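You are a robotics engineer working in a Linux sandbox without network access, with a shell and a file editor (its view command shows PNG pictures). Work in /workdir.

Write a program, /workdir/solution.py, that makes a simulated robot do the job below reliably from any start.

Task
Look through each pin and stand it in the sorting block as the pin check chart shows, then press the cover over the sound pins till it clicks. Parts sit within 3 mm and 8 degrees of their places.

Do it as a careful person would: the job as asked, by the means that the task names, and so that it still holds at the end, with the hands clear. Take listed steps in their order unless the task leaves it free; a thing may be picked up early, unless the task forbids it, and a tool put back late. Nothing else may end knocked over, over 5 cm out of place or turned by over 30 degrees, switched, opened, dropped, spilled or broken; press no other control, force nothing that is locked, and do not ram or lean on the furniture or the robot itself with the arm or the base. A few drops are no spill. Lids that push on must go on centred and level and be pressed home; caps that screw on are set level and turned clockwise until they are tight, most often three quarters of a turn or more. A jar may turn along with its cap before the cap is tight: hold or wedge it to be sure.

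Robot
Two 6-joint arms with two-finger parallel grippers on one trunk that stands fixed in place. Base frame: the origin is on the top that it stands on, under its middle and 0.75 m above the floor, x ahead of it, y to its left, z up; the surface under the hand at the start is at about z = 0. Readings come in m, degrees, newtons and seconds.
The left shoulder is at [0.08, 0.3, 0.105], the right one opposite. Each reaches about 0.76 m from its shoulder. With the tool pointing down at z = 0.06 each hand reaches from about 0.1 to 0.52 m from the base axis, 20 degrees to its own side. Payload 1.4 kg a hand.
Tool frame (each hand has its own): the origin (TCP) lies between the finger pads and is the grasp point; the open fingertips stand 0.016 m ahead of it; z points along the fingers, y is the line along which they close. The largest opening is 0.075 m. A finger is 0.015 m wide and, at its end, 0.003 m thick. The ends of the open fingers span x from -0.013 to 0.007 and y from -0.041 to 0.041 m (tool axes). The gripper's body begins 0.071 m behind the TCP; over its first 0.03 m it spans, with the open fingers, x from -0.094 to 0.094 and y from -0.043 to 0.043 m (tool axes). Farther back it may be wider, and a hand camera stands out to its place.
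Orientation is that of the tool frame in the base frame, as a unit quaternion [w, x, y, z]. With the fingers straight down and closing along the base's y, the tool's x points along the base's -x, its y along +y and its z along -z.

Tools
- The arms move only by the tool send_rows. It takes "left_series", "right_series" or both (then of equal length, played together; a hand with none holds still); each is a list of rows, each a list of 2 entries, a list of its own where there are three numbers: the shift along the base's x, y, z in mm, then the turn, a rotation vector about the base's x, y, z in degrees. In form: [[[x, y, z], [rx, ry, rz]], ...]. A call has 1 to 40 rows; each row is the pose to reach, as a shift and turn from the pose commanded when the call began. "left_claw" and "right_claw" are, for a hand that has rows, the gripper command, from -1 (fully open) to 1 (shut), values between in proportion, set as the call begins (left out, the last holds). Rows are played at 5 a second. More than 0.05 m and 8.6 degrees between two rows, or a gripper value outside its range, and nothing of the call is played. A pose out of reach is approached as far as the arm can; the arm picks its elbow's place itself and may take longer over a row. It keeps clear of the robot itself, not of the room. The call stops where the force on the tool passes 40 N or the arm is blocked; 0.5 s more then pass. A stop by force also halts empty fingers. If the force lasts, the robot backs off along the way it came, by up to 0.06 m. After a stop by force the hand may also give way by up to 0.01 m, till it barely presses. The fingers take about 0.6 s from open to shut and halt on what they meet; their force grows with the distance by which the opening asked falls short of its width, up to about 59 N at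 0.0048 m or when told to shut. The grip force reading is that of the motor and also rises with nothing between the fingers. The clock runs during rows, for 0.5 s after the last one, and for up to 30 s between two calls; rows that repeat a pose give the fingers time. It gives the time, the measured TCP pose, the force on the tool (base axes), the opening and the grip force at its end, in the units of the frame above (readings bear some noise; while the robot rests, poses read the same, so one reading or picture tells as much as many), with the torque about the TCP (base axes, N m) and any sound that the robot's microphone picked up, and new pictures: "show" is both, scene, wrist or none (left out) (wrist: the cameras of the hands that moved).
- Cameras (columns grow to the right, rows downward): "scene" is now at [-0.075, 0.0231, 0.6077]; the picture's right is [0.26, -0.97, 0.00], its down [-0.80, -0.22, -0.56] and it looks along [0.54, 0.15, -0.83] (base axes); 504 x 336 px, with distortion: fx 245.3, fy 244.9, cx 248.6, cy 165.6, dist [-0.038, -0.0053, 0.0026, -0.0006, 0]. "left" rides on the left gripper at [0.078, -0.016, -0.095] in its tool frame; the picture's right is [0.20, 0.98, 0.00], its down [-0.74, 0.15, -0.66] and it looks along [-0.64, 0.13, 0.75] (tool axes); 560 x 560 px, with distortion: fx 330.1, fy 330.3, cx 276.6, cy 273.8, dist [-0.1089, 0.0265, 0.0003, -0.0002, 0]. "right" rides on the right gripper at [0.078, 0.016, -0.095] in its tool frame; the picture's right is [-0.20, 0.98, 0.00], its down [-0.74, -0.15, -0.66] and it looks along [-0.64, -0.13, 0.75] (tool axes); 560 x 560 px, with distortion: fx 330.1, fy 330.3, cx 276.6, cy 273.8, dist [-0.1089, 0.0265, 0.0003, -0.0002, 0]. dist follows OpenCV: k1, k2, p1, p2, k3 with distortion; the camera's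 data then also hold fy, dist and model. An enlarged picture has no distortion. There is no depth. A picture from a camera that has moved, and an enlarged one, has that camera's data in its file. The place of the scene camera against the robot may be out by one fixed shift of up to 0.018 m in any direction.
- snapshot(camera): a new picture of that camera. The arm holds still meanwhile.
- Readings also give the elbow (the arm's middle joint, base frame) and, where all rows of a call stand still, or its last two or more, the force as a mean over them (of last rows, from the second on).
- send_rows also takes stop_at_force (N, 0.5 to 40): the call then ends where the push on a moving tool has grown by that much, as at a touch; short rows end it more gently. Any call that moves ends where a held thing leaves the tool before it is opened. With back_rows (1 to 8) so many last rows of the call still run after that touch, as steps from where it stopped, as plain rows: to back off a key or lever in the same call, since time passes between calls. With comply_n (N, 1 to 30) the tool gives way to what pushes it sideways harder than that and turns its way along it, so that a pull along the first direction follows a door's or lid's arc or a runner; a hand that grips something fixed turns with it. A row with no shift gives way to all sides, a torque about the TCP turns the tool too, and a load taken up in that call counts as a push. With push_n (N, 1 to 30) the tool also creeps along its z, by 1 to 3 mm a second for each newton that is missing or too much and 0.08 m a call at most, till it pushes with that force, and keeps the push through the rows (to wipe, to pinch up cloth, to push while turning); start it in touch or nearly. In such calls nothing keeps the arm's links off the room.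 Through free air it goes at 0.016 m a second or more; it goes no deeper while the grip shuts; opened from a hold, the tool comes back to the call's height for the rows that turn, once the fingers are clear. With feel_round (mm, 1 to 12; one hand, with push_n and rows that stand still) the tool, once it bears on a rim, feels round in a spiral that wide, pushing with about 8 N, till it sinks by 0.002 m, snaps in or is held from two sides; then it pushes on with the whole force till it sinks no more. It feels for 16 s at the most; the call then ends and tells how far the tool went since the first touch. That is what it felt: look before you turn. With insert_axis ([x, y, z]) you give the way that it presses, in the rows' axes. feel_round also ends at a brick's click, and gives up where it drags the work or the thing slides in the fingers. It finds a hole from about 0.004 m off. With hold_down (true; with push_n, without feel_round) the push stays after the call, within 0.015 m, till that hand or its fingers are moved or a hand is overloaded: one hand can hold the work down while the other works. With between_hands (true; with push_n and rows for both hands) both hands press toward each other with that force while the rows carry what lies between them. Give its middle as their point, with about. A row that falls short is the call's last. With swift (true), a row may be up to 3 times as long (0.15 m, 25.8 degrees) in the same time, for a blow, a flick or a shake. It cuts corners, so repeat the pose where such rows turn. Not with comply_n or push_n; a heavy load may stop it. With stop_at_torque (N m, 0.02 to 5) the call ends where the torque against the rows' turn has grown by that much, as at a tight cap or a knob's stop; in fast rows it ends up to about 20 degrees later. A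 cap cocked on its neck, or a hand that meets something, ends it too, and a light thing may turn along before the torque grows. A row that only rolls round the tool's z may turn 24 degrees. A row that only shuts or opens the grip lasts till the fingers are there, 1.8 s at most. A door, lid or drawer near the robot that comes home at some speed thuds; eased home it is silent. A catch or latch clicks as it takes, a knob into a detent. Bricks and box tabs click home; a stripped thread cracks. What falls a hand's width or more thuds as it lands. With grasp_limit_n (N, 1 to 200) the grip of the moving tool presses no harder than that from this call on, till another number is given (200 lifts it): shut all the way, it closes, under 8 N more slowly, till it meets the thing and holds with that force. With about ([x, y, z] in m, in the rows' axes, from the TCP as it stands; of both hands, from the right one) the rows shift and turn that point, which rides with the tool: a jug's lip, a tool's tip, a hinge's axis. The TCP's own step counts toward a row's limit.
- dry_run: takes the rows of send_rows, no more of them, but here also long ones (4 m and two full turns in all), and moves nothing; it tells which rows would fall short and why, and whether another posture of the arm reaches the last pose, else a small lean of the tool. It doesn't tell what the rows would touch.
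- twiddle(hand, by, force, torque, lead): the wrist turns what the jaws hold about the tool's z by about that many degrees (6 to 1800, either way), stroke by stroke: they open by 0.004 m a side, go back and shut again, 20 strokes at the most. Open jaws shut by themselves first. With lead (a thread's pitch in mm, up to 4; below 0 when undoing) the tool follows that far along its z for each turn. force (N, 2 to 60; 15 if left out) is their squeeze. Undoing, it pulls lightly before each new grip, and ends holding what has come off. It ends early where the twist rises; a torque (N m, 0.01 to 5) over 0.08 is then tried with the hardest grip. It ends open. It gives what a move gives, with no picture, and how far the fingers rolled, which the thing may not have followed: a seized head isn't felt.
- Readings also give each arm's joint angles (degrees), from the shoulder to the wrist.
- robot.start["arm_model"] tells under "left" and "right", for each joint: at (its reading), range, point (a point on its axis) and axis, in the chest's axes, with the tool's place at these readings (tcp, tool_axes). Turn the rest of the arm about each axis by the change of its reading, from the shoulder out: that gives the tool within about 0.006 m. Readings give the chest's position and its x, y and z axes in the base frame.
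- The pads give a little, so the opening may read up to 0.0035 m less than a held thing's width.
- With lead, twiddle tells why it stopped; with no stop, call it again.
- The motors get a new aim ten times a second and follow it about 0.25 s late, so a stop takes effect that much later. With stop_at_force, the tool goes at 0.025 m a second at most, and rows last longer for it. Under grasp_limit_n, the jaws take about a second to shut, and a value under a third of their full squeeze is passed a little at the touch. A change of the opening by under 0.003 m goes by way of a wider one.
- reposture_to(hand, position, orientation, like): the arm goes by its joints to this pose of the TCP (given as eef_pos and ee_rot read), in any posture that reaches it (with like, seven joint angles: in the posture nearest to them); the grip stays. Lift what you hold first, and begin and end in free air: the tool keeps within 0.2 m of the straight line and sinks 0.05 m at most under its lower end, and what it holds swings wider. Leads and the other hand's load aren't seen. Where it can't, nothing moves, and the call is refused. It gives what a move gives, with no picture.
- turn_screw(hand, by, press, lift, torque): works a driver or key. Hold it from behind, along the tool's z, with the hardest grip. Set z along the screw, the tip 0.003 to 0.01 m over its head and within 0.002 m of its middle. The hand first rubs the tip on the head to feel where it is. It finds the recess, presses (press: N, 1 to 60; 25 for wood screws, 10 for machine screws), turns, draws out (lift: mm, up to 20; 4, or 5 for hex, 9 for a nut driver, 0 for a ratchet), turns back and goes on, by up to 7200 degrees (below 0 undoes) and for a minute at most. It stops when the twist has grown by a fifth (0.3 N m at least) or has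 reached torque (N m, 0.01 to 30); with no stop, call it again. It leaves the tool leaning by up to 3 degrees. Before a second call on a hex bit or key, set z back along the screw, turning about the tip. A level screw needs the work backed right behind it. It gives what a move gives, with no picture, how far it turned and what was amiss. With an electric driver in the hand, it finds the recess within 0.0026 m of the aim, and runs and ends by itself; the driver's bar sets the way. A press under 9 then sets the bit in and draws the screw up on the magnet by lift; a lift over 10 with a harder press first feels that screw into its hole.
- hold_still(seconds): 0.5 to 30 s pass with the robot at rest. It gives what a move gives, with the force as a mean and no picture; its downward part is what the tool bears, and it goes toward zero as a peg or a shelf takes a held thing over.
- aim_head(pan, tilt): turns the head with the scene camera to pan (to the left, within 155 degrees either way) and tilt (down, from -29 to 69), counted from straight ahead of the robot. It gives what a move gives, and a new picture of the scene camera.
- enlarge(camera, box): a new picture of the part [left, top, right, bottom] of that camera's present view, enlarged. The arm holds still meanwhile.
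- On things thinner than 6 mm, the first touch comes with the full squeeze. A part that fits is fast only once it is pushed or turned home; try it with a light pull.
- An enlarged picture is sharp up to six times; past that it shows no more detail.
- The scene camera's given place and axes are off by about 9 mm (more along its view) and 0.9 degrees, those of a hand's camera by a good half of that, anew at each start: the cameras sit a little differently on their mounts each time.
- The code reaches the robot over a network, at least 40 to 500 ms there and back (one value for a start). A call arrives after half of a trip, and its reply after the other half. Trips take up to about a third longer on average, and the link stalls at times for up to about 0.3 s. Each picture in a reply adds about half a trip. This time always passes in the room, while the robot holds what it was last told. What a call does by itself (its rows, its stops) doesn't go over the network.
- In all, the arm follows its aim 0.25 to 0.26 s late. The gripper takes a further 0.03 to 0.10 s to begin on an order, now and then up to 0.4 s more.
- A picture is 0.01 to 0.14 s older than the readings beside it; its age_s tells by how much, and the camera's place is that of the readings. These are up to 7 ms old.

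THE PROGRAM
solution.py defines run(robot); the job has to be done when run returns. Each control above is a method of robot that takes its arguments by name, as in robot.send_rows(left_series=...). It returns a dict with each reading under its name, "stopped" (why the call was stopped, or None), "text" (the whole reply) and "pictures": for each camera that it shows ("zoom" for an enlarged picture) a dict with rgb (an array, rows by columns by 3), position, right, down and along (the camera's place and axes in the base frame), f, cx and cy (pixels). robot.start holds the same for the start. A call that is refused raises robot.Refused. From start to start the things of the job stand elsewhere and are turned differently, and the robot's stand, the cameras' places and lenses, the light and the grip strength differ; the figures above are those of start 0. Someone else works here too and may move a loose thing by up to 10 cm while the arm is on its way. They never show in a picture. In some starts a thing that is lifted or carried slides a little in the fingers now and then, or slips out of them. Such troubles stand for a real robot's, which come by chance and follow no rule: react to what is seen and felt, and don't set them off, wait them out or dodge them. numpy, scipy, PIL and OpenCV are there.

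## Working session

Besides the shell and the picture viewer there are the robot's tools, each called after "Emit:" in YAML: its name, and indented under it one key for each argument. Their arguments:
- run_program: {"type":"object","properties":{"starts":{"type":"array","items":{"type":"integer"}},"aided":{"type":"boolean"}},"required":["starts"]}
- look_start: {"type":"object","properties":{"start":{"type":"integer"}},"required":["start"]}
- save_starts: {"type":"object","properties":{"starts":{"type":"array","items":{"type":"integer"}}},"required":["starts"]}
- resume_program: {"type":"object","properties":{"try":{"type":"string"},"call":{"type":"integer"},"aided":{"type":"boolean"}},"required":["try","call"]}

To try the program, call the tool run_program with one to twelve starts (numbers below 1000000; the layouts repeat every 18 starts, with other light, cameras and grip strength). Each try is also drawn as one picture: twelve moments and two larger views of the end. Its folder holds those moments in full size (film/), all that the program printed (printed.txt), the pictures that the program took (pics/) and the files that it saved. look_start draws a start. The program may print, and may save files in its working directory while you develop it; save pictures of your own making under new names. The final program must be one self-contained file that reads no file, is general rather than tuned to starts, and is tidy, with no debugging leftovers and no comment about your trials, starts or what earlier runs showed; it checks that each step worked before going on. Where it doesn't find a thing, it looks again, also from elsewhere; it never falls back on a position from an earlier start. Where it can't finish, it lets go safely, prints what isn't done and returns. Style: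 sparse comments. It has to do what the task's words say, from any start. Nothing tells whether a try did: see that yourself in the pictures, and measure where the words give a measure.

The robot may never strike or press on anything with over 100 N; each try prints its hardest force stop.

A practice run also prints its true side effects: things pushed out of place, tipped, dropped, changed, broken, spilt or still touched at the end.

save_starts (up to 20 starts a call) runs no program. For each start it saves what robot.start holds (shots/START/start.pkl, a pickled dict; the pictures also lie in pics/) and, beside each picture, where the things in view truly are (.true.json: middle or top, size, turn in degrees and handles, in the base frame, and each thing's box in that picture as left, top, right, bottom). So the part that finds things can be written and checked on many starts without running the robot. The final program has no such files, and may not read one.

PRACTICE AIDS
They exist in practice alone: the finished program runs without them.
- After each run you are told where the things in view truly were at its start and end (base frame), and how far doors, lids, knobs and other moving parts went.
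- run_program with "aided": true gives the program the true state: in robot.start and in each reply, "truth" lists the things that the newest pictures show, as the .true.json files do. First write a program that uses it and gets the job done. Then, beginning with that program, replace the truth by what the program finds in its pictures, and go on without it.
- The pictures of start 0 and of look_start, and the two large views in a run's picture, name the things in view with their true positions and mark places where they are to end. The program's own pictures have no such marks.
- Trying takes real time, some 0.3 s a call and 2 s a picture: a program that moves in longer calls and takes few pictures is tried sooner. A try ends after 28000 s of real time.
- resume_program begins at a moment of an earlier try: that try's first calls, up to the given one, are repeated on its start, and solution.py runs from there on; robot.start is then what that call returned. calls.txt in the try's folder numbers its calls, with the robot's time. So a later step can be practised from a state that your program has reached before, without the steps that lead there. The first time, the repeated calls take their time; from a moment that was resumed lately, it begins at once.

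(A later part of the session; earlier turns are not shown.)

```bash
cd /workdir; cat src/50_room* src/60_job*
```

```text
# ---------------------------------------------------------------- keeping clear

def box(pose, xs, ys, height, radius=0.0):
    """An obstacle standing on the table, with rounded edges."""
    middle = pose @ shift(np.mean(xs), np.mean(ys), -place(pose)[2])
    return middle, np.array([np.ptp(xs) / 2, np.ptp(ys) / 2, height]) - radius, radius


def post(x, y, radius, height):
    return box(shift(x, y), (-radius, radius), (-radius, radius), height, radius)


def to_rod(points, a, b):
    a, b = np.array(a), np.array(b)
    share = np.clip((points - a) @ (b - a) / ((b - a) @ (b - a)), 0, 1)
    return norm(points - a - share[..., None] * (b - a), axis=-1)


def limbs(shoulder, elbow, pitch, wrist, tool):
    """Balls along the arm, from the upper arm to the wrist's motor: their middles and radii."""
    points = [np.linspace(place(shoulder), place(elbow), 4, axis=1)[:, 2:],
              np.linspace(place(elbow), place(pitch), 5, axis=1)[:, 1:],
              carry(wrist, [(0, 0, 0), (0, 0, 0.052)])]
    return np.concatenate(points, 1), np.array([0.04, 0.052, 0.042, 0.04, 0.04, 0.046, 0.042, 0.038])


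def own_gap(arm, q, width):
    """The room that the robot leaves between an arm and its foot, the mast and the other arm."""
    joints = [arm.foot @ frame for frame in frames(q)]
    wide = max(width - 0.03, 0) / 2
    balls = np.array([(-0.016, 0, -0.011, 0.039 + wide / 2), (-0.044, 0, -0.12, 0.04),
                      (0.068, -0.017 * arm.side, -0.125, 0.031)]
                     + [(x, side * y, z, radius) for side in (1, -1) for x, y, z, radius in (
                         (-0.003, 0.022 + wide, -0.035, 0.022), (-0.05, 0.024 + wide / 2, -0.063, 0.032),
                         (-0.098, 0.032, -0.075, 0.021), (-0.002, 0.035, -0.085, 0.018))])
    hand, (rest, radii) = carry(joints[-1], balls[:, :3]), limbs(*joints)
    low = hand - place(arm.foot)
    near = np.min([to_rod(carry(inv(joints[0]), hand), (0.017, 0, 0.01), (-0.008, 0, 0.259)) - 0.03,
                   to_rod(low, (0, 0, -0.1), (0, 0, -0.029)) - 0.043,
                   to_rod(low, (0, -0.074, -0.064), (0, 0.074, -0.064)) - 0.03], 0)
    points, other = np.concatenate([hand, rest], 1), -0.3 * arm.side
    far = np.min([to_rod(points, (0.003, 0, 0), (-0.027, 0, 0.116)) - 0.042,
                  to_rod(points, (-0.027, 0, 0.116), (-0.146, 0, 0.546)) - 0.05,
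                  to_rod(points, (0.08, other, 0.05), (-0.09, other, 0.31)) - 0.08,
                  to_rod(points, (-0.09, other, 0.33), (0.1, other, 0.48)) - 0.09,
                  to_rod(points, (0.1, other, 0.48), (0.31, other, 0.46)) - 0.11], 0)
    gap = np.minimum((near - balls[:, 3]).min(1), (far - np.r_[balls[:, 3], radii]).min(1)) - 0.004
    return np.min([gap] + [0.25 * abs(q - barred).max(1) - 0.02 for barred in arm.barred], 0)


def clearance(arm, q, obstacles, width, load=None):
    """The least gap between the arm and the obstacles, the table or the robot itself."""
    q = np.atleast_2d(q)
    joints, balls = arm.frames(q), hand_balls(width, arm.side)
    if load is not None:
        balls = np.vstack([balls, load])
    points, radii = limbs(*joints)
    bulky = np.r_[balls[:, 2] < -0.02, radii > 0]
    points = np.concatenate([carry(joints[-1], balls[:, :3]), points], 1)
    radii = np.r_[balls[:, 3], radii]
    gap = np.minimum(own_gap(arm, q, width), (points[..., 2] - radii)[:, bulky].min(1))
    low, high = points.min(1) - 0.08, points.max(1) + 0.08
    for pose, half, radius in obstacles:
        extent = abs(pose[:3, :3]) @ (half + radius)
        near = ((place(pose) + extent > low) & (place(pose) - extent < high)).all(1)
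        if near.any():
            beyond = abs(carry(inv(pose), points[near].reshape(-1, 3))) - half
            apart = norm(np.maximum(beyond, 0), axis=1) + np.minimum(beyond.max(1), 0)
            gap[near] = np.minimum(gap[near], (apart.reshape(-1, len(radii)) - radii).min(1) - radius)
    return gap


def headroom(arm, q, width, load=None):
    """Height of the lowest point of the hand and its load."""
    balls = hand_balls(width, arm.side)
    balls = balls if load is None else np.vstack([balls, load])
    return (carry(arm.tool(np.atleast_2d(q)), balls[:, :3])[..., 2] - balls[:, 3]).min(1)


def route(arm, goal, obstacles, width, load=None):
    """Joint angles leading to the goal through free air, or None."""
    start = arm.q_aim
    ends = np.array([start, goal])

    def gaps(q):
        return np.minimum(clearance(arm, q, obstacles, width, load), headroom(arm, q, width, load))

    def safe(q):
        away = norm(place(arm.tool(q))[:, None] - place(arm.tool(ends)), axis=-1)
        needed = np.minimum((tight + 0.1 * np.maximum(away - 0.02, 0)).min(1), 0.02)
        return (gaps(q) >= needed) & (slack(q) >= min(DEG, slack(ends).min() - 0.1 * DEG))

    def free(*path):
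        q = np.vstack([np.linspace(a, b, int(abs(b - a).max() / (2.5 * DEG)) + 4)
                       for a, b in zip(path, path[1:])])
        return all(safe(q[k::4]).all() for k in range(4))

    def raised(q, amount, fold):
        return np.clip(q - np.array([0, 1, fold, 0, 0, 0]) * amount * DEG,
                       LOW + 4 * DEG, HIGH - 4 * DEG)

    def outlets(end, other):
        """Postures that can be reached straight from one end, nearest to the other end first."""
        q = end + np.random.default_rng(0).normal(size=(400, 6)) * (20, 20, 20, 20, 12, 12) * DEG
        q = q[safe(q) & (slack(q) > 4 * DEG) & (gaps(q) > 0.025)]
        q = q[np.argsort(norm(q - end, axis=1) + norm(q - other, axis=1))[:60]]
        return list(itertools.islice((via for via in q if free(end, via)), 6))

    def options():
        yield []
        for amount, fold in itertools.product((8, 16, 28, 45), (0, 0.8, -0.5)):
            first, last = raised(start, amount, fold), raised(goal, amount, fold)
            yield from ([(first + last) / 2], [first, last])
        pairs = list(itertools.product([start] + outlets(start, goal), [goal] + outlets(goal, start)))
        yield from ([first, last] for first, last in pairs)
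        yield from ([first, np.r_[(first[0] + last[0]) / 2, PARKED[1:]], last] for first, last in pairs)
        yield from ([first, PARKED, last] for first, last in pairs)

    tight = np.minimum(gaps(ends) - 0.002, 0.02)
    return next((np.array(via + [goal]) for via in options() if free(start, *via, goal)), None)


# ---------------------------------------------------------------- the bench

class Bench:
    """What is known about the table, and moving about over it."""

    def __init__(self, robot):
        self.link = Link(robot)
        self.arms = [Arm(self.link, "left"), Arm(self.link, "right")]
        self.block = self.head = self.cover = self.bare = self.spots = None
        self.lying, self.bars, self.ghosts, self.filled = [], [], [], {}

    @property
    def mast(self):
        return np.mean([place(arm.base) for arm in self.arms], 0) - (0.06, 0, 0.105)

    def obstacles(self, without=None):
        things = [post(*self.mast[:2], 0.05, 0.12)]
        for arm in self.arms:
            things += [box(arm.base, (-0.036, 0.036), (-0.1, 0.1), 0.004),
                       post(*place(arm.base)[:2], 0.038, 0.12), (arm.base, np.zeros(3), 0.058)]
        if self.block is None:
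            return things
        things += [box(self.block, part[:2], part[2:], height)
                   for part, height in ((WHITE, TOP), (RED, TOP), (PLATE, 0.008))]
        things += [box(self.block, (0.24, 0.6), (-1, 1), 0.03),
                   box(self.block, (0.26, 0.6), (-1, 1), 0.33),
                   box(self.block, (-1, 1), (-1.2, -0.695), 1.0)]
        things += [post(*place(self.hole(index))[:2], RADIUS + 0.0005, TOP - DEPTH + pin.length + 0.002)
                   for index, pin in self.filled.items()]
        things += [box(pin.pose, (-pin.length / 2, pin.length / 2), (-RADIUS, RADIUS), 2 * RADIUS, 0.004)
                   for pin in self.lying if pin is not without]
        return things + self.clutter()

    def clutter(self):
        if self.cover is None:
            return self.bars
        return self.bars + [box(self.cover, (-x / 2, x / 2), (-y / 2, y / 2), z)
                            for x, y, z in (COVER, KNOB)]

    def hole(self, index):
        return self.block @ shift(*HOLES[index][1:], TOP)

    def travel(self, arm, goal, opening=None, **options):
        width = max(arm.width, opening or 0)
        path = route(arm, goal, self.obstacles(), width, arm.load) if np.isfinite(goal).all() else None
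        if path is None:
            raise Snag(f"no free way for the {arm.name} arm")
        view = arm.follow(path, opening=opening, **options)
        if norm(place(arm.reading()) - place(arm.aim)) > 0.025:
            arm.give_up("fell short", goal)
        return view

    def park(self, but=None):
        for arm in (arm for arm in self.arms if arm is not but):
            clear = arm.above(arm.tool(), 0.035)
            if headroom(arm, arm.q, arm.width, arm.load)[0] < 0.015 and np.isfinite(clear).all():
                if own_gap(arm, clear[None], arm.width)[0] > 0.002:
                    arm.steer(clear)
            if abs(arm.q_aim - PARKED).max() > 2 * DEG:
                self.travel(arm, PARKED)
            if arm.lost:
                arm.settle(PARKED)

    def aim_head(self, pan, tilt):
        reply = self.link.call("aim_head", pan=float(pan), tilt=float(tilt))
        self.head = Camera(reply["pictures"]["scene"])

    def zoom(self, points):
        """An enlarged head picture that holds these points."""
        uv, size = self.head.pixels(points), np.array(self.head.rgb.shape[1::-1])
        low, high = np.clip(uv.min(0), 0, size), np.clip(uv.max(0), 0, size)
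        half = np.round(size / 2 * max(((high - low) / size).max(), 1 / 6))
        middle = np.clip(np.round((low + high) / 2), half, size - half)
        frame = [int(v) for v in np.r_[middle - half, middle + half]]
        reply = self.link.call("enlarge", camera="scene", box=frame)
        return Camera(reply["pictures"]["zoom"], self.head.pose)

    def sight_head(self, block):
        """The head camera's pose as measured on the block, or None."""
        camera = self.zoom(carry(block, corners((-0.09, 0.09), (-0.28, 0.13), [TOP])))
        camera.hide(self.standing(), 2)
        share, pose, _ = locate(camera, block, 3 * DEG, self.filled)
        return pose if share > 0.6 else None

    def standing(self):
        size = (-RADIUS, RADIUS)
        return [carry(self.hole(index), corners(size, size, (0, pin.length - DEPTH)))
                for index, pin in self.filled.items()]

    def find_block(self):
        for pan, tilt in ((0, 58), (-25, 58), (25, 58), (0, 45), (0, 68)):
            self.aim_head(pan, tilt)
            block = spot_block(self.head)
            if block is None:
                continue
            self.aim_head(np.arctan2(carry(block, MIDDLE)[1], 0.65) / DEG, 58)
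            pose = self.sight_head(block)
            if pose is not None:
                moved = self.head.pose @ inv(pose) @ block
                self.block = flat(*place(moved)[:2], 0, heading(moved))
                self.head.pose = self.block @ inv(block) @ pose
                return
        raise Snag("the sorting block was not found")

    def viewpoints(self, arm, point, distances, asides):
        """Free postures in which the hand's camera sees the point: steepness, distance, offset."""
        azimuth, tilt, distance, aside = grid(steps(-180, 165, 15) * DEG, steps(-25, 65, 15) * DEG,
                                              distances, asides)
        tools = lean_tool(azimuth, tilt)
        ahead = unit(vec(-0.33, 0.06 * arm.side + aside, 0.95)) * distance[:, None]
        tools[:, :3, 3] = point - carry(tools, (place(arm.lens) + ahead)[:, None])[:, 0]
        q, steep = arm.solve(tools), unit(place(tools @ arm.lens) - point)[:, 2]
        keep = (slack(q) > 7 * DEG) & (steep > 0.42) & ((aside == 0) | (distance > 0.25))
        if keep.any():
            keep[keep] = ((headroom(arm, q[keep], 0.075) > point[2] + 0.08)
                          & (clearance(arm, q[keep], self.obstacles(), 0.075) > 0.04))
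        return q[keep], steep[keep], distance[keep], aside[keep]

    def calibrate(self, arm):
        """Show the block to the hand's camera from the places that tell most about the arm."""
        q, steep, distance, aside = self.viewpoints(arm, carry(self.block, MIDDLE),
                                                    (0.2, 0.26, 0.33, 0.42), (-0.3, 0, 0.3))
        if not len(q):
            raise Snag(f"the {arm.name} arm cannot get at the block")
        far = distance[:, None] / 0.25
        noise = np.c_[np.tile(0.0006 + 0.0007 * far**2, 3), np.tile(0.2 * DEG * far, 3)]
        effect = np.stack([untwist(inv(arm.eye(q)) @ arm.eye(q, arm.trim + 0.01 * d)) * 100 / noise
                           for d in np.diag(TRIM)], -1)
        gain, known = effect.swapaxes(1, 2) @ effect, np.eye(len(TRIM))
        fresh, order = np.ones(len(q), bool), steep - 2 * distance - abs(aside)
        for _ in range(12):
            pick = np.argmax(np.where(fresh, order, -np.inf))
            fresh[pick] = False
            try:
                camera = self.travel(arm, q[pick], look=True)
            except Snag as snag:
                print(snag)
                self.park()
                continue
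            span = (12 if not arm.sightings else 6 if len(arm.sightings) < 4 else 3) * DEG
            share, pose, spread = locate(camera, self.block, span)
            if share > 0.7:
                arm.calibrate(pose, spread)
                known = known + gain[pick]
                order = np.linalg.slogdet(known + gain)[1] - 0.5 * norm(q - q[pick], axis=1)
            if len(arm.sightings) >= 8:
                return
        if len(arm.sightings) < 5:
            raise Snag(f"the {arm.name} hand's camera does not find the block")

    def tiles(self):
        return [self.zoom(carry(self.block, corners((-0.2, 0.24), ys, [0.0])))
                for ys in ((-0.09, 0.40), (-0.54, -0.05))]

    def area(self, cell):
        x, y, _ = place(self.block)
        return steps(x - 0.22, x + 0.235, cell), steps(y - 0.66, y + 0.54, cell)

    def find_clutter(self, cameras):
        """The cover, by its green handle, and any long brown bar."""
        xs, ys = self.area(0.0015)
        knobs, bars = [], []
        for camera in cameras:
            knobs += footprints(camera, knob_green, KNOB[2] - 0.019, KNOB[2] - 0.003, xs, ys)
            bars += footprints(camera, brown, 0.002, 0.028, xs, ys)
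        if not knobs:
            whole = self.block_masked(self.zoom(carry(self.block, corners((-0.3, 0.3), (-0.7, 0.6), [0.0]))))
            knobs = footprints(whole, knob_green, KNOB[2] - 0.019, KNOB[2] - 0.003,
                               steps(xs[0] - 0.1, xs[-1] + 0.05, 0.0015), ys)
        self.bars = [box(pose, (-length / 2, length / 2), (-width / 2, width / 2), 0.033)
                     for pose, length, width in bars if length > 0.08 and width < 0.06]
        for pose, length, _ in sorted(knobs, key=lambda knob: -knob[1] * knob[2])[:3]:
            if not 0.02 < length < 0.06:
                continue
            if length < 0.043 or self.cover is None or norm(place(pose) - place(self.cover)) > 0.008:
                self.cover = self.sight_cover(pose, self.cover)
            return

    def sight_cover(self, pose, otherwise=None):
        camera = self.zoom(carry(pose, corners((-0.1, 0.1), (-0.05, 0.05), (0, KNOB[2]))))
        xs, ys = (steps(-0.06, 0.06, 0.0005) + middle for middle in place(pose)[:2])
        knobs = footprints(camera, knob_green, KNOB[2] - 0.019, KNOB[2] - 0.003, xs, ys)
        return next((pose for pose, length, _ in knobs if 0.038 < length < 0.06), otherwise)

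    def mask(self, camera):
        """Hide the known things, so that only the mat and the loose pins are left."""
        things = [carry(pose, corners((-x, x), (-y, y), (0, z))) for pose, (x, y, z), _ in self.clutter()]
        for arm in self.arms:
            things += [carry(arm.base, corners((-0.036, 0.036), (-0.1, 0.1), [-0.1])),
                       carry(arm.base, corners((-0.036, 0.036), (-0.036, 0.036), (-0.1, 0))),
                       carry(arm.frames(arm.q)[0], corners((-0.035, 0.035), (-0.045, 0.045), (-0.03, 0.25)))]
        things.append(corners((-0.06, 0.06), (-0.06, 0.06), (0, 0.01)) + self.mast)
        camera.hide(things + self.standing(), 3)

    def pins_in(self, camera, xs, ys):
        """The pins in a picture, each with a grade: 2 seen whole, 1 in part, 0 only guessed."""
        pins = []
        for pose in find_pins(camera, xs, ys):
            x, y, _ = carry(inv(self.block), place(pose))
            if x > 0.215 or (PLATE[0] < x < PLATE[1] and PLATE[2] < y < PLATE[3]):
                continue
            pin = measure_pin(camera, pose)
            if not (pin or Pin(pose)).near([other for _, other in pins], 0.011):
                pins.append((1 + pin.whole, pin) if pin else (0, Pin(pose)))
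        return pins

    def block_masked(self, camera):
        camera.hide([carry(self.block, corners(part[:2], part[2:], (0, height)))
                     for part, height in ((PLATE, 0.008), (WHITE, TOP), (RED, TOP))], 2)
        return camera

    def survey(self):
        """Bring the picture of the table up to date with the head camera."""
        self.check_holes()
        cameras = [self.block_masked(camera) for camera in self.tiles()]
        self.find_clutter(cameras)
        found, (xs, ys) = [], self.area(0.003)
        mat = np.zeros((len(xs), len(ys)), bool)
        for camera in cameras:
            self.mask(camera)
            found += self.pins_in(camera, *self.area(0.0015))
            rgb, seen = camera.colours(plane(xs, ys, 0))
            mat |= seen & (tint(rgb) < min(0.6 * np.median(tint(rgb)[seen]), -0.2))
        room = cv2.distanceTransform(np.pad(mat, 1).astype(np.uint8), cv2.DIST_L2, 3)[1:-1, 1:-1] * 0.003
        self.spots = vec(xs[:, None], ys[None], room)[::6, ::6].reshape(-1, 3)
        before, self.lying = self.lying, [pin for pin in self.lying if pin.sure]
        for grade, pin in sorted(found, key=lambda item: -item[0]):
            if not pin.near(self.lying, 0.025) and not pin.near(self.ghosts, 0.015):
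                pin.failures = max(getattr(pin.near(before), "failures", 0), 0.5 * (grade < 2))
                self.lying.append(pin)

    def glance(self, camera, middle, reach):
        """Take in the pins that a hand's camera shows around this point; returns those seen."""
        self.mask(self.block_masked(camera))
        xs, ys = (steps(-reach, reach, 0.0015) + value for value in middle[:2])
        seen = []
        for grade, pin in self.pins_in(camera, xs, ys):
            if grade == 2 or (grade == 1 and norm(place(pin.pose)[:2] - middle[:2]) < 0.3 * reach):
                known = pin.near(self.lying, 0.025)
                if known is None:
                    self.lying.append(known := pin)
                known.pose, known.length, known.rusty = pin.pose, pin.length, pin.rusty
                known.whole, known.sure = pin.whole, True
                seen.append(known)
            elif grade == 1 and not pin.near(self.lying, 0.025):
                self.lying.append(pin)
        return seen

    def scan(self, distance):
        """Search the table with the hand cameras, first where the head sees least."""
        self.ghosts = []
        xs, ys = self.area(0.003)
        points = vec(*grid(np.linspace(xs[0] + 0.06, xs[-1] - 0.06, 3), steps(ys[0] + 0.08, ys[-1] - 0.08, 0.15)), 0)
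        hidden = [min(norm(point - place(arm.base)) for arm in self.arms) for point in points]
        count = len(self.lying)
        for point in points[np.argsort(hidden)]:
            arm = self.arms[int(point[1] < 0)]
            q, steep, _, _ = self.viewpoints(arm, point, [distance], [0])
            if len(q):
                self.park(but=arm)
                self.glance(self.travel(arm, q[np.argmax(steep - 0.1 * norm(q - arm.q, axis=1))], look=True), point, 0.15)
            if count < len(self.lying) >= len(HOLES) - len(self.filled):
                return

    def check_holes(self):
        """Forget pins that do not stand where they were put."""
        camera = self.zoom(carry(self.block, corners((-0.07, 0.07), (-0.25, 0.1), (0, 0.06))))
        self.bare = self.bare or camera
        for index in list(self.filled):
            points = carry(self.hole(index), corners([0], steps(-0.004, 0.004, 0.002),
                                                     steps(0.012, self.filled[index].length - DEPTH, 0.002)))
            change = np.log((camera.colours(points)[0] + 20) / (self.bare.colours(points)[0] + 20))
            if abs(change).max(1).mean() < 0.12:
                print(f"hole {index} is still empty")
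                del self.filled[index]
```

```bash
cd /workdir; cat src/70_pins* src/80_cover*
```

```text
# ---------------------------------------------------------------- the pins

FAIR, AJAR, OPEN, WIDE = 0.25, 0.023, 0.03, 0.04
Pickup = namedtuple("Pickup", "score arm pin by_end tool grip opening")


def grasp(tilt, along):
    """The tool in a lying pin's frame, its lowest fingertip corner on the table that far along."""
    return shift(along, 0, -RADIUS - 0.0007) @ lean_tool(0, tilt) @ shift(-0.006 * np.sign(tilt), 0, -0.016)


def end_grasp(pin, tilt=-31 * DEG):
    """By one end and from behind, so that the pin can be stood up and looked through."""
    return grasp(tilt, pin.length / 2 - 0.008)


def ease(arm, q, obstacles, width, load=None):
    """How comfortable postures are: 1 is ample, under FAIR is not to be used."""
    merit = slack(q) / (10 * DEG)
    able = merit > FAIR
    if able.any():
        merit[able] = np.minimum(merit[able], clearance(arm, q[able], obstacles, width, load) / 0.008)
    return np.minimum(merit, 1 + 0.05 * merit)


class Sorter(Bench):
    """Takes up the pins, looks through them and stands them in the block."""

    def __init__(self, robot):
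        super().__init__(robot)
        self.carried = None

    def table_ease(self, arm, tools, opening, without=None):
        obstacles = self.obstacles(without)
        merit = ease(arm, arm.solve(tools), obstacles, opening)
        for height in (0.02, 0.045):
            able = merit > FAIR
            if able.any():
                over = ease(arm, arm.above(tools[able], height), obstacles, opening)
                merit[able] = np.where(over > FAIR, merit[able], 0)
        return merit

    def pickups(self, arm, pin, by_end, leans=(0,)):
        """Ways to take the pin, best first. Askew jaws turn the pin into line as they shut."""
        if by_end:
            choices = [-32, -29], [0], [pin.length / 2 - 0.008]
        else:
            choices = [-34, -26, -15, -1, 15, 30, 45], [0, -18, 18, -35, 35], [0, -0.01, 0.01]
        end, lean, tilt, skew, along = grid([0, 180], leans, *choices)
        opening = OPEN if by_end or any(leans) else WIDE
        tools = (pin.pose @ turn(Z, end * DEG) @ flat(along, 0, abs(lean) * DEG * opening / 2, skew * DEG)
                 @ turn(X, lean * DEG) @ grasp(tilt * DEG, 0))
        merit, grips = self.table_ease(arm, tools, opening), grasp(tilt * DEG, along)
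        score = merit - 0.012 * abs(skew) - 0.05 * abs(lean)
        score -= 0.003 * tilt if by_end else 0.002 * abs(tilt) + 10 * abs(along)
        ways = [Pickup(score[k], arm, pin, by_end, tools[k], grips[k], opening)
                for k in np.argsort(-score) if merit[k] > FAIR]
        return ways if ways or by_end or any(leans) else self.pickups(arm, pin, False, (-10, 10))

    def berth(self, arm, pin, grip):
        """A free hole for the pin: its index, the pin's pose at the rim and the depth to go in."""
        free = [k for k, hole in enumerate(HOLES) if hole[0] == pin.kind and k not in self.filled]
        obstacles, best = self.obstacles(without=pin), (-np.inf, None)
        upright = turn(Z, steps(0, 350, 10) * DEG) @ turn(Y, -90 * DEG) @ shift(pin.length / 2)
        for index in free:
            stands = self.hole(index) @ upright
            stands = stands[ease(arm, arm.solve(shift(z=0.036) @ stands @ grip), obstacles, AJAR) > FAIR]
            for depth in (0.015, 0.011, 0.007) if len(stands) else ():
                merit = ease(arm, arm.solve(shift(z=-depth - 0.002) @ stands @ grip), obstacles, AJAR)
                _, x, y = HOLES[index]
                score = merit.max() + 60 * depth + 40 * x + 2 * y * arm.side
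                if merit.max() > FAIR and score > best[0]:
                    best = score, (index, stands[merit.argmax()], depth)
        return best[1]

    def takers(self, pin):
        return [arm for arm in self.arms if self.berth(arm, pin, end_grasp(pin))]

    def staging(self, arm, pin, grip, takers):
        """Where to lay the pin so that one of the takers gets it by an end: merit and pose."""
        spots = self.spots[self.spots[:, 2] > 0.04][::2]
        poses = flat(spots[:, :1], spots[:, 1:2], RADIUS, steps(0, 340, 20) * DEG).reshape(-1, 4, 4)
        best = 0.0, None
        for taker, end in itertools.product(takers or [None], (0, np.pi)):
            pairs = [(arm, poses @ grip)] + [(taker, poses @ turn(Z, end) @ end_grasp(pin))] * bool(taker)
            rough = np.min([slack(who.solve(tools)) for who, tools in pairs], 0)
            some = np.argsort(-rough)[:160:2]
            merit = np.min([self.table_ease(who, tools[some], OPEN, pin) for who, tools in pairs], 0)
            if len(some) and merit.max() > max(best[0], FAIR):
                best = merit.max(), poses[some[merit.argmax()]]
        return best

    def choose(self):
        """The next pickup: by an end if it can be, else to lay the pin somewhere better."""
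        if all(k in self.filled for k, hole in enumerate(HOLES) if hole[0] == "sound"):
            for pin in self.lying:
                pin.blocked = True
        takers = {kind: self.takers(pin) for kind, pin in {p.kind: p for p in self.lying}.items()}
        for limit, by_end in itertools.product((0.4, 1.4, 2.4, 4.4), (True, False)):
            options = [self.pickups(arm, pin, by_end) for pin in self.lying for arm in self.arms
                       if pin.failures + 2 * (not takers[pin.kind]) < limit
                       and (not by_end or (arm in takers[pin.kind] and pin.whole >= pin.sure))]
            for ways in sorted(filter(None, options), key=lambda ways: -ways[0].score):
                for way in ways[:4]:
                    if by_end or self.staging(way.arm, way.pin, way.grip, takers[way.pin.kind])[0] > 0.5:
                        return way
        return None

    def touch_down(self, arm, tool):
        """Lower the fingertips till they rest lightly on the table."""
        for depth in (0.0035, 0.007, 0.011):
            arm.steer(arm.solve(shift(z=-depth) @ tool), 0.17)
            height = place(arm.tool())[2] - place(tool)[2]
            if height > 0.007:
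                raise Snag("something is under the fingers")
            if height + depth > 0.003:
                break
        arm.push(1.5)

    def pick(self, plan):
        arm, pin = plan.arm, plan.pin
        camera = self.travel(arm, arm.above(plan.tool), opening=plan.opening, look=True)
        if pin not in self.glance(camera, place(pin.pose), 0.1):
            self.lying.remove(pin)
            self.ghosts.append(pin)
            raise Snag("the pin is not where it was seen")
        way = next((way for way in self.pickups(arm, pin, plan.by_end)
                    if norm(spin(inv(plan.tool) @ way.tool)) < 22 * DEG), None)
        if way is None or (plan.by_end and not pin.whole):
            raise Snag("the pin cannot be taken as it lies")
        arm.steer(arm.above(way.tool, 0.025))
        self.touch_down(arm, way.tool)
        resting = arm.q
        arm.grip(0)
        if not self.holds(arm):
            arm.grip(way.opening)
            raise Snag("the fingers missed the pin")
        tool = way.grip @ inv(way.tool) @ arm.tool()
        tilt = np.arctan2(tool[0, 2], -tool[2, 2])
        grip = grasp(tilt, carry(tool, (0.006 * np.sign(tilt), 0, 0.016))[0])
        if abs(way.tool[2, 1]) < 3 * DEG:
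            arm.touches.append(resting)
            arm.refit()
        self.lying.remove(pin)
        self.carried = arm, pin
        arm.take(inv(grip), pin.balls, 0.35)
        arm.steer(arm.above(way.tool))

    @staticmethod
    def holds(arm):
        return 0.008 < arm.width < 0.014

    def check_grip(self, arm):
        if not self.holds(arm):
            raise Snag("the pin has left the fingers")

    def let_go(self, arm, opening):
        arm.grip(opening)
        arm.take()
        self.carried = None

    def lay_down(self, arm, pin):
        grip = inv(arm.held)
        pose = self.staging(arm, pin, grip, self.takers(pin))[1]
        pose = self.staging(arm, pin, grip, [])[1] if pose is None else pose
        if pose is None:
            raise Snag("no room to lay the pin down")
        self.travel(arm, arm.above(pose @ grip, 0.035))
        self.check_grip(arm)
        self.touch_down(arm, pose @ grip)
        self.let_go(arm, OPEN)
        pin.pose, pin.sure, pin.whole = pose, True, True
        self.lying.append(pin)
        arm.steer(arm.above(pose @ grip), 0.6)

    def lookouts(self, arm):
        """Poses in which the held pin points at the head, with plain mat behind it; best first."""
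        head, spots = place(self.head.pose), self.spots[self.spots[:, 2] > 0.018][::3]
        which, height, roll = grid(np.arange(len(spots)), (0.1, 0.13, 0.17), steps(0, 340, 20) * DEG)
        behind = spots[which] * (1, 1, 0)
        sight = unit(head - behind)
        poses = (shift(*(behind + sight * (height / sight[:, 2])[:, None]).T)
                 @ turn(Z, np.arctan2(sight[:, 1], sight[:, 0])) @ turn(Y, -np.arcsin(sight[:, 2]))
                 @ turn(X, roll))
        q = arm.solve(poses @ inv(arm.held))
        cost = norm(q - arm.q, axis=1) * 0.5 + 5 * norm(place(poses) - head, axis=1) + 8 * height
        some = np.argsort(np.where(slack(q) > 14 * DEG, cost, np.inf))[:min(400, (slack(q) > 14 * DEG).sum())]
        if not len(some):
            return []
        joints = np.stack([place(frame) for frame in arm.frames(q[some])[:4]], 1)
        limbs = np.linspace(joints[:, :-1], joints[:, 1:], 8, axis=1).reshape(len(some), -1, 3)
        aside = norm(np.cross(limbs - head, sight[some, None]), axis=-1).min(1)
        good = ((aside > 0.075) & (headroom(arm, q[some], 0.012, arm.load) > 0.035)
                & (clearance(arm, q[some], self.obstacles(), 0.012, arm.load) > 0.03))
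        return poses[some[good]]

    def look_through(self, arm, pin):
        poses = self.lookouts(arm)
        if not len(poses):
            raise Snag("no place to look through the pin")
        self.travel(arm, arm.solve(poses[0] @ inv(arm.held)))
        for pitch, yaw in ((0, 0), (4, 0), (-4, 0), (0, 4), (0, -4), (8, 0), (-8, 0)):
            self.check_grip(arm)
            arm.steer(arm.solve(poses[0] @ turn(Y, pitch * DEG) @ turn(Z, yaw * DEG) @ inv(arm.held)))
            end = arm.tool() @ arm.held @ shift(pin.length / 2)
            blocked = read_bore(self.zoom(place(end)[None]), end)
            if blocked is not None:
                pin.blocked = blocked
                return
        raise Snag("the bore could not be seen")

    def sight_block(self, arm, camera, pin):
        """What the hand's camera makes of the arm's error here, as a move in the room."""
        size = (-RADIUS - 0.001, RADIUS + 0.001)
        camera.hide(self.standing() + [carry(arm.tool() @ arm.held, corners((-0.026, 0.026), size, size))], 3)
        share, pose, spread = fit_pose(camera, self.block, camera.pose, doubt(0.003, 0.7), self.filled, (8, 6, 4, 2))
        if share < 0.55:
            return np.eye(4)
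        arm.calibrate(pose, spread)
        return pose @ inv(arm.eye(arm.q))

    def stand(self, arm, pin, index, pose, depth):
        camera = self.travel(arm, arm.solve(shift(z=0.036) @ pose @ inv(arm.held)), look=True)
        self.check_grip(arm)
        pose, held = inv(self.sight_block(arm, camera, pin)) @ pose, arm.held

        def tool(height, aside):
            return shift(z=height) @ pose @ shift(0, *aside) @ inv(held)

        def tip():
            return carry(inv(pose) @ arm.tool() @ held, (-pin.length / 2, 0, 0)) + (pin.length / 2, 0, 0)

        for aside in 0.0015 * np.array([(0, 0), (0, 0), (0, 1), (0, -1), (1, 0), (-1, 0),
                                        (0, 2.5), (0, -2.5), (2, 0), (-2, 0)]):
            for _ in range(3):
                arm.steer(arm.solve(tool(0.004, aside)))
                if norm(tip()[1:] - aside) < 0.0009:
                    break
            self.check_grip(arm)
            arm.steer(arm.solve(tool(-0.006, aside)), 0.15)
            for force in (2.0, 3.0):
                if tip()[0] > -0.004:
                    arm.push(force, 0.5)
            if tip()[0] > -0.0035:
                continue
            arm.steer(arm.solve(tool(-depth, aside)), 0.15)
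            if tip()[0] < -0.6 * depth:
                self.let_go(arm, AJAR)
                self.filled[index] = pin
                arm.steer(arm.solve(tool(0.036, aside)))
                return
        arm.steer(arm.solve(tool(0.036, (0, 0))))
        raise Snag("the pin did not go into its hole")

    def move_pin(self, plan):
        arm, pin = plan.arm, plan.pin
        pin.failures += 1
        self.pick(plan)
        if plan.by_end:
            self.look_through(arm, pin)
            berth = self.berth(arm, pin, inv(arm.held))
            if berth:
                return self.stand(arm, pin, *berth)
        self.lay_down(arm, pin)
        pin.failures -= 0.7

    def rest(self):
        """Put down what is still held and bring the arms out of the way."""
        if self.carried and self.carried[0].lost:
            self.park()
        if self.carried and self.holds(self.carried[0]):
            self.lay_down(*self.carried)
        elif self.carried:
            self.let_go(self.carried[0], OPEN)
        self.park()

    def sort(self):
        searches, stuck = [0.24, 0.3, 0.2, 0.24], 0
        for _ in range(90):
            try:
                stuck += 1
                if stuck > 6:
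                    break
                self.rest()
                stuck = 0
                self.survey()
                if len(self.filled) == len(HOLES):
                    return
                plan = self.choose()
                if plan:
                    self.move_pin(plan)
                elif searches:
                    self.scan(searches.pop(0))
                else:
                    break
            except Snag as snag:
                print(snag)
        raise Snag(f"{len(HOLES) - len(self.filled)} pins are not sorted")


# ---------------------------------------------------------------- the cover

SEAT, LIFT = 0.006, 0.07
COVER_BALLS = np.c_[corners(steps(-0.074, 0.074, 0.0148), steps(-0.026, 0.026, 0.013), [0.01]),
                    np.full(55, 0.01)]


class Job(Sorter):
    """Sorts the pins, then presses the cover over the white block."""

    def measure_cover(self, guess):
        """The cover's pose near this guess as the head sees it, or None."""
        camera = self.zoom(carry(guess, corners((-0.1, 0.1), (-0.05, 0.05), (0, KNOB[2]))))
        for arm in self.arms:
            camera.hide([carry(arm.tool(), piece) for piece in arm.hand()], 3)
        share, pose = max((fit_cover(camera, guess @ shift(*offset)) for offset in
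                           0.004 * np.array([(0, 0), (1, 1), (1, -1), (-1, 1), (-1, -1)])),
                          key=lambda fit: fit[0] - 10 * norm(place(fit[1]) - place(guess)))
        return pose if share > 0.4 else None

    def cover_plan(self):
        """An arm, its grasp on the handle, the opening for that, and the way round to set it."""
        yaw, tilt, end = grid([0, 180, 90, -90], steps(-23, 49, 4), [90, -90])
        grips = turn(Z, yaw * DEG) @ shift(z=COVER[2] + 0.0037 + RADIUS) @ grasp(tilt * DEG, 0.003 * np.sign(tilt))
        goals, opening = self.block @ turn(Z, end * DEG), np.where(yaw % 180, 0.072, 0.045)
        cover, self.cover = self.cover, None
        obstacles, self.cover, plans = self.obstacles(), cover, []
        for arm in self.arms:
            way = [cover @ grips, goals @ grips]
            way += [shift(z=LIFT + 0.006) @ blend(*way, t) for t in steps(0, 1, 0.25)]
            merit = np.min([ease(arm, arm.solve(tools), obstacles, 0.072) for tools in way], 0)
            score = merit - 0.4 * (yaw % 180 > 0) - 0.004 * abs(tilt)
            plans += [(score[k], arm, grips[k], opening[k], goals[k]) for k in np.flatnonzero(merit > FAIR)]
        if not plans:
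            raise Snag("the cover is out of reach")
        return max(plans, key=lambda plan: plan[0])[1:]

    def take_cover(self, arm, grip, opening):
        self.travel(arm, arm.above(self.cover @ grip, 0.04), opening=opening)
        cover = self.measure_cover(self.cover)
        if cover is None:
            raise Snag("the cover is not where it was seen")
        for _ in range(2):
            arm.steer(arm.solve(cover @ grip), 0.25)
        arm.grip(0)
        if abs(arm.width - (KNOB[0] if opening > 0.06 else KNOB[1])) > 0.005:
            raise Snag("the fingers missed the cover's handle")
        arm.take(inv(arm.tool()) @ cover, COVER_BALLS, 1.3)

    def move_cover(self, arm, pose, pace=0.3):
        if arm.width < 0.008:
            raise Snag("the cover has left the fingers")
        arm.steer(arm.solve(pose @ inv(arm.held)), pace)
        return arm.tool() @ arm.held

    def carry_cover(self, arm, pose):
        """Straight up, across, and down to the height of the block."""
        now = arm.tool() @ arm.held
        self.move_cover(arm, flat(*place(now)[:2], LIFT, heading(now)))
        over = flat(*place(pose)[:2], LIFT, heading(pose))
        arm.follow(arm.line(over @ inv(arm.held)) + arm.strain(arm.q, (0, 0, arm.weight)), 0.6)
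        self.move_cover(arm, over)

    def lower_cover(self, arm, goal):
        """Line the cover up over the block and let it down till it slips over."""
        def sight():
            seen = self.measure_cover(arm.tool() @ arm.held)
            if seen is None:
                raise Snag("the cover has shifted in the fingers")
            arm.held = inv(arm.tool()) @ seen

        sight()
        for x, y in 0.0015 * np.array([(0, 0), (0, 0), (0, 1), (0, -1), (1, 0), (-1, 0), (0, 0)]):
            aim = goal @ shift(x, y)
            for _ in range(5):
                self.move_cover(arm, aim @ shift(z=TOP + 0.005))
                sight()
                error = untwist(inv(aim) @ arm.tool() @ arm.held)
                if norm(error[:2]) < 0.001 and abs(error[5]) < 0.5 * DEG:
                    break
            for height in (TOP - 0.006, TOP - 0.014):
                if place(self.move_cover(arm, aim @ shift(z=height), 0.15))[2] > (TOP + height) / 2 + 0.001:
                    break
            else:
                self.move_cover(arm, aim @ shift(z=SEAT))
                return
        raise Snag("the cover does not slip over the block")

    def press_cover(self, arm):
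        for force in (6, 12, 18, 24, 30):
            if self.link.clicked:
                return
            arm.push(force)
        if not self.link.clicked:
            raise Snag("the cover did not click")

    def leave_cover(self, arm, opening):
        arm.follow([arm.q])
        arm.grip(opening)
        arm.take()
        arm.steer(arm.above(arm.tool()))

    def place_cover(self):
        self.find_clutter([self.block_masked(camera) for camera in self.tiles()])
        origin = self.cover = None if self.cover is None else self.measure_cover(self.cover)
        if origin is None:
            raise Snag("the cover was not found")
        arm, grip, opening, goal = self.cover_plan()
        try:
            self.take_cover(arm, grip, opening)
            self.carry_cover(arm, goal)
            self.link.clicked = False
            self.lower_cover(arm, goal)
            self.press_cover(arm)
            self.cover = goal @ shift(z=SEAT)
        except Snag:
            if arm.held is not None and arm.width > 0.008:
                self.carry_cover(arm, origin)
                self.move_cover(arm, origin @ shift(z=-0.003))
            raise
        finally:
            self.leave_cover(arm, opening)

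    def close(self):
        self.lying = []
        for _ in range(6):
            try:
                self.park()
                self.place_cover()
                break
            except Snag as snag:
                print(snag)
        else:
            raise Snag("the cover is not on")
        self.park()
        seen = self.measure_cover(self.cover)
        if seen is None or norm(place(seen) - place(self.cover)) > 0.005:
            raise Snag("the cover clicked, but is not seen in its place")

    def work(self):
        self.park()
        self.find_block()
        self.survey()
        for arm in self.arms:
            self.calibrate(arm)
            self.park()
        self.sort()
        self.close()

    def stop_safely(self):
        """Set down whatever is still held and bring the arms clear."""
        for step in (self.rest, self.rest, self.park):
            try:
                step()
            except Snag as snag:
                print(snag)


def run(robot):
    job = Job(robot)
    try:
        job.work()
        print("Done: the pins are sorted and the cover has clicked.")
    except Snag as snag:
        job.stop_safely()
        print(f"Not done: {snag}.")
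```

```bash
cd /workdir; cat solution.py; cat dev.py; cat tmp/sim.py; cat build.py; ls runs tmp
```

```text
import os; os.environ['OMP_NUM_THREADS']='1'
import sys,time; sys.path.insert(0,'/workdir')
import dev,core
from core import *
def run(robot):
    cv2.setNumThreads(1); p=dev.Proxy(robot); p.extra='truth' in robot.start; last=[None]
    def say(*a):
        if str(a)!=last[0]: print(p.n,*[str(x)[:110] for x in a])
        last[0]=str(a)
    core.print=say
    close=Job.close; move=Job.move_pin; work=Job.work
    def w(s): p.job=s; work(s)
    def c(s): dev.save(s,'close.pk'); close(s)
    def m(s,plan):
        if len(s.filled) in(2,9) and not os.path.exists(f'f{len(s.filled)}.pk'): dev.save(s,f'f{len(s.filled)}.pk')
        move(s,plan)
    Job.close=c; Job.move_pin=m; Job.work=w
    core.run(p)
    print('real',round(time.time()-p.t),'cpu',round(time.process_time()-p.c),'calls',p.n)
# development only: logging proxy, offline replay
import pickle, time, glob, cv2, numpy as np, os, traceback
def pack(r):
    r=dict(r); P={}
    for k,p in r.get('pictures',{}).items():
        p=dict(p); p['rgb']=cv2.imencode('.png',p['rgb'],[cv2.IMWRITE_PNG_COMPRESSION,1])[1]; P[k]=p
    r['pictures']=P; return r
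def unpack(r):
    r=dict(r); r['pictures']={k:dict(p,rgb=cv2.imdecode(p['rgb'],1)) for k,p in r.get('pictures',{}).items()}; return r
def snap(j):
    if j is None: return None
    return dict(block=j.block,head=None if j.head is None else j.head.pose,cover=j.cover,filled={k:(p.kind,p.length) for k,p in j.filled.items()},lying=[(p.pose,p.kind,p.sure,p.failures) for p in j.lying],carried=j.carried and (j.carried[0].name,j.carried[1].kind,j.carried[1].length),arms=[(a.trim,a.held,a.aim) for a in j.arms])
EXTRA={(('pick','grip'),('pick','steer')),(('stand','travel'),('stand','steer'))}
def save(j,name):
    r=j.link.robot; j.link.robot=None; pickle.dump((r.n,j),open(name,'wb')); j.link.robot=r
class Proxy:
    job=None; extra=False; prev_=None
    def __init__(s,robot):
        s.robot=robot; s.start=robot.start; s.Refused=robot.Refused; s.f=open('log.pk','wb'); s.n=0; s.truth={}; s.t=time.time(); s.c=time.process_time()
        pickle.dump(pack(robot.start),s.f)
    def __getattr__(s,name):
        def f(**k):
            who=[x.name for x in traceback.extract_stack()[:-1] if x.filename.endswith('core.py') and x.name not in('call','play','follow','run','<lambda>','<listcomp>','work','sort','move_pin')]
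            key=tuple(who[-2:]); prev,s.prev=getattr(s,'prev_',None),None; s.prev_=key
            if s.extra and name=='send_rows' and 'show' not in k and (prev,key) in EXTRA: k=dict(k,show='wrist')
            try: r=getattr(s.robot,name)(**k)
            except s.Refused as e:
                pickle.dump((name,k,who,str(e)),s.f); s.f.flush(); raise
            s.n+=1; s.last=r; pickle.dump((name,k,who,dict(pack(r),snap=snap(s.job))),s.f); s.f.flush()
            return {a:b for a,b in r.items() if a!='truth'}
        return f
def find(run): return sorted(glob.glob('/workdir/runs/'+run+'*'))[0] if '/' not in run else run
def read(run):
    f=open(find(run)+'/log.pk','rb'); st=pickle.load(f); L=[]
    while True:
        try: L.append(pickle.load(f))
        except Exception: return st,L
class End(BaseException): pass
class Replay:
    class Refused(Exception): pass
    def __init__(s,run):
        st,s.L=read(run); s.start=unpack(st); s.n=0; s.last=s.start
    def __getattr__(s,name):
        def f(**k):
            if s.n>=len(s.L): raise End('log ended')
            nm,a,who,r=s.L[s.n]
            if nm!=name: raise End(f'diverged at {s.n}: {name} vs {nm} {who}')
            s.n+=1
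            if isinstance(r,str): raise s.Refused(r)
            s.last=unpack(r); return s.last
        return f
import os; os.environ['OMP_NUM_THREADS']='1'
import sys; sys.path.insert(0,'/workdir')
import pickle,json,glob,time,core
from core import *
BY=[.115,-.085,.015,-.085,.215,-.085,.015,.015,.015,.115,.015,-.085,-.085,.065,-.085,-.185,.115,.015]
class R: start=pickle.load(open('/workdir/shots/0/start.pkl','rb')); Refused=KeyError
def play(s,poses,opening=None,look=False,**o):
    s.aim=poses[-1]; st=s.link.state; st[s.name+'_eef_pos']=place(s.aim); st[s.name+'_ee_rot']=np.roll(Rotation.from_matrix(s.aim[:3,:3]).as_quat(),1)
    if opening is not None: st[s.name+'_gripper_width']=max(opening,.011)
def steer(s,q,pace=0,**o):
    if not slack(q)>0: print('  !steer out of range',round(float(slack(q))/DEG,1))
    play(s,[s.foot@frames(q)[-1]],**o)
Arm.push=lambda s,f,w=0:None; core.read_bore=lambda s,e: s.carried[1].true=='blocked'; Arm.play=play; Arm.steer=steer; Arm.refit=lambda s:None
class S(getattr(core,'Job',Sorter)):
    def __init__(s,k,seed):
        R.start=dict(R.start); super().__init__(R); rng=np.random.default_rng(seed); s.rng=rng
        T={}
        for f in glob.glob(f'/workdir/shots/{k}/pics/*.true.json'):
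            for t in json.load(open(f))['things']: T[tuple(t['centre'])]=t
        s.block=flat(.29,BY[k],0,0); c=[t for t in T.values() if t['name']=='dust cover'][0]; s.cover=flat(*c['centre'][:2],0,c['yaw']*DEG)
        s.bars=[box(flat(.44,BY[k]+.26,0,-88*DEG),(-.117,.117),(-.015,.015),.033)]
        s.head=type('C',(),dict(pose=shift(-.075,0,.607)))
        need=['hollow']*10+['blocked']*2+['rusty']*2+['short']
        def add(n,x,y,yaw): p=Pin(flat(x,y,RADIUS,yaw),SHORT if n=='short' else LONG,n=='rusty'); p.true=n; s.lying.append(p); need.remove(n)
        for t in T.values():
            if t['name'].endswith('pin'): add(t['name'].split()[0],*t['centre'][:2],(t['yaw']+90)*DEG)
        for a in s.arms: a.play([a.foot@frames(PARKED)[-1]],opening=.075)
        def spot(ok):
            s.survey(); c=s.spots[(s.spots[:,2]>.045)&ok(s.spots)]; return c[rng.integers(len(c)),:2]
        while need: add(need[0],*spot(lambda p:(p[:,0]>.12)&(p[:,0]<.47)&(abs(p[:,1])<.45)),rng.uniform(-.8,.8))
        if seed:
            for p in s.lying:
                if rng.random()<.3:
                    try: p.pose=flat(*spot(lambda q:norm(q[:,:2]-place(p.pose)[:2],axis=1)<.1),RADIUS,heading(p.pose)+rng.uniform(-.6,.6))
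                    except ValueError: pass
        s.log=[]
    def survey(s):
        xs,ys=s.area(.018); P=plane(xs,ys,.003).reshape(-1,3); room=np.min([P[:,0]-.09,.53-P[:,0],.40-(P[:,1]-place(s.block)[1]),.54+(P[:,1]-place(s.block)[1])],0)
        for pose,half,r in s.obstacles()+[box(shift(.1,y),(-.1,.1),(-.09,.12) if y>0 else (-.12,.09),.1) for y in(.3,-.3)]:
            room=np.minimum(room,norm(np.maximum(abs(carry(inv(pose),P))-half,0),axis=1)-r)
        s.spots=np.c_[P[:,:2],room]
    def travel(s,a,g,**k):
        try: return super().travel(a,g,**k)
        except Snag:
            import traceback; q=np.linspace(a.q_aim,g,9); w=max(a.width,k.get('opening') or 0)
            print(traceback.extract_stack()[-2].name,np.round(a.q_aim/DEG),np.round(g/DEG),(clearance(a,q,s.obstacles(),w,a.load)*1000).round(),(headroom(a,q,w,a.load)*1000).round()); raise
    def glance(s,c,m,r): return s.lying
    def touch_down(s,a,t): a.steer(a.solve(t))
    def sight_block(s,*a): return np.eye(4)
    def zoom(s,p): return s
    def move_pin(s,plan):
        n=len(s.filled); arm,by_end=plan.arm,plan.by_end
        try: super().move_pin(plan)
        finally: s.log.append(arm.name[0].upper()+str(list(s.filled)[-1]) if len(s.filled)>n else arm.name[0]+('e' if by_end else '-'))
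    def stand(s,arm,pin,i,pose,depth): s.depths.append(depth); super().stand(arm,pin,i,pose,depth)
if __name__=='__main__':
  seed=int(sys.argv[1])
  for k in map(int,sys.argv[2:]):
    t=time.time(); s=S(k,seed); s.depths=[]; s.sort(); print(k,len(s.filled),' '.join(s.log),[round(d*1000) for d in s.depths if d<.015],[(p.true,place(p.pose)[:2].round(2),round(heading(p.pose)/DEG)) for p in s.lying],round(time.time()-t),flush=True)
import glob
open('/workdir/core.py','w').write(''.join(open(f).read() for f in sorted(glob.glob('/workdir/src/*.py'))))
runs:
002_start1
003_start2
004_start2
005_start2
005_start20
006_start2
007_start0
007_start1
007_start12
007_start13
007_start15
007_start3
007_start4
007_start5
007_start7
007_start9
008_start4
009_start0
010_start0
011_start0
012_start0
013_start0
014_start0
015_start0
015_start3
016_start19
016_start22
016_start24
016_start25
016_start27
016_start33
017_start15
017_start4
018_start44
018_start45
018_start46
018_start47
018_start50
018_start52
018_start53
018_start63
019_start37
019_start38
019_start40
019_start48
019_start62
019_start65
019_start68
019_start81
020_start37
020_start38
020_start40
020_start48
020_start62
020_start65
020_start68
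020_start81

tmp:
V.pkl
V2.pkl
a.png
a2.py
a3.py
a4.py
a5.py
a6.py
b.png
ba.py
ba2.py
c1.py
c27.py
cal.py
cal2.pkl
cal2.py
cal3.py
core_old.py
d1.py
ev.py
h.py
k.py
knob.pk
knob.py
knob2.py
m0.png
m1.png
m2.png
moved.py
mp.py
mv.py
oor.py
p1.py
p2.py
p3.py
pk.py
r1.py
r2.py
r3.py
s1.txt
s2.txt
s6.py
sc.py
selfc.py
selfc2.py
selfc3.py
selfc4.py
selfc5.py
selfx.npy
sim.py
sim.sh
sl.py
sol_dev.py
st.py
stat.py
t1.py
t2.py
t3.py
tip.py
tips.py
w
why.py
```

```bash
cd /workdir; sed -i "s/p=Pin(flat(x,y,RADIUS,yaw),SHORT if n=='short' else LONG,n=='rusty'); p.true=n;/p=Pin(flat(x,y,RADIUS,yaw),SHORT if n=='short' else LONG); p.rusty=n=='rusty'; p.whole=True; p.true=n;/" tmp/sim.py; python3 build.py; (timeout 500 python3 tmp/sim.py 1 8 14 4 > tmp/s1.txt 2>&1 &) ; timeout 500 python3 tmp/sim.py 2 11 6 9 > tmp/s2.txt 2>&1; sleep 20; cat tmp/s1.txt tmp/s2.txt
```

```text
8 15 L0 L10 R4 R3 L1 L2 R11 l- L5 l- L6 l- L7 r- R14 r- L8 l- L12 r- R9 r- R13 [11] [] 93
14 15 R11 R14 L0 R4 L1 L2 L3 L10 L5 r- L6 r- L12 l- L13 l- R9 r- R8 r- L7 [11, 7] [] 80
4 15 L0 L10 R14 R11 R4 R3 L1 r- R2 r- L5 l- L6 r- L12 l- L7 l- L8 l- L13 l- R9 [7] [] 98
11 15 R4 R14 R3 L10 R11 L0 l- R2 r- R1 l- L5 R9 l- L12 l- L6 r- R13 r- R8 r- L7 [7] [] 98
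6 15 L0 R4 L1 R14 l- R3 L2 l- L10 l- L5 r- R13 r- R9 l- L6 r- R8 r- L11 l- L12 r- R7 [7] [] 115
9 15 L0 R4 L1 L3 R2 l- L12 r- R11 l- L5 r- R14 r- R13 r- R9 l- L10 r- R7 r- R6 l- L8 [7, 11, 11] [] 107
```

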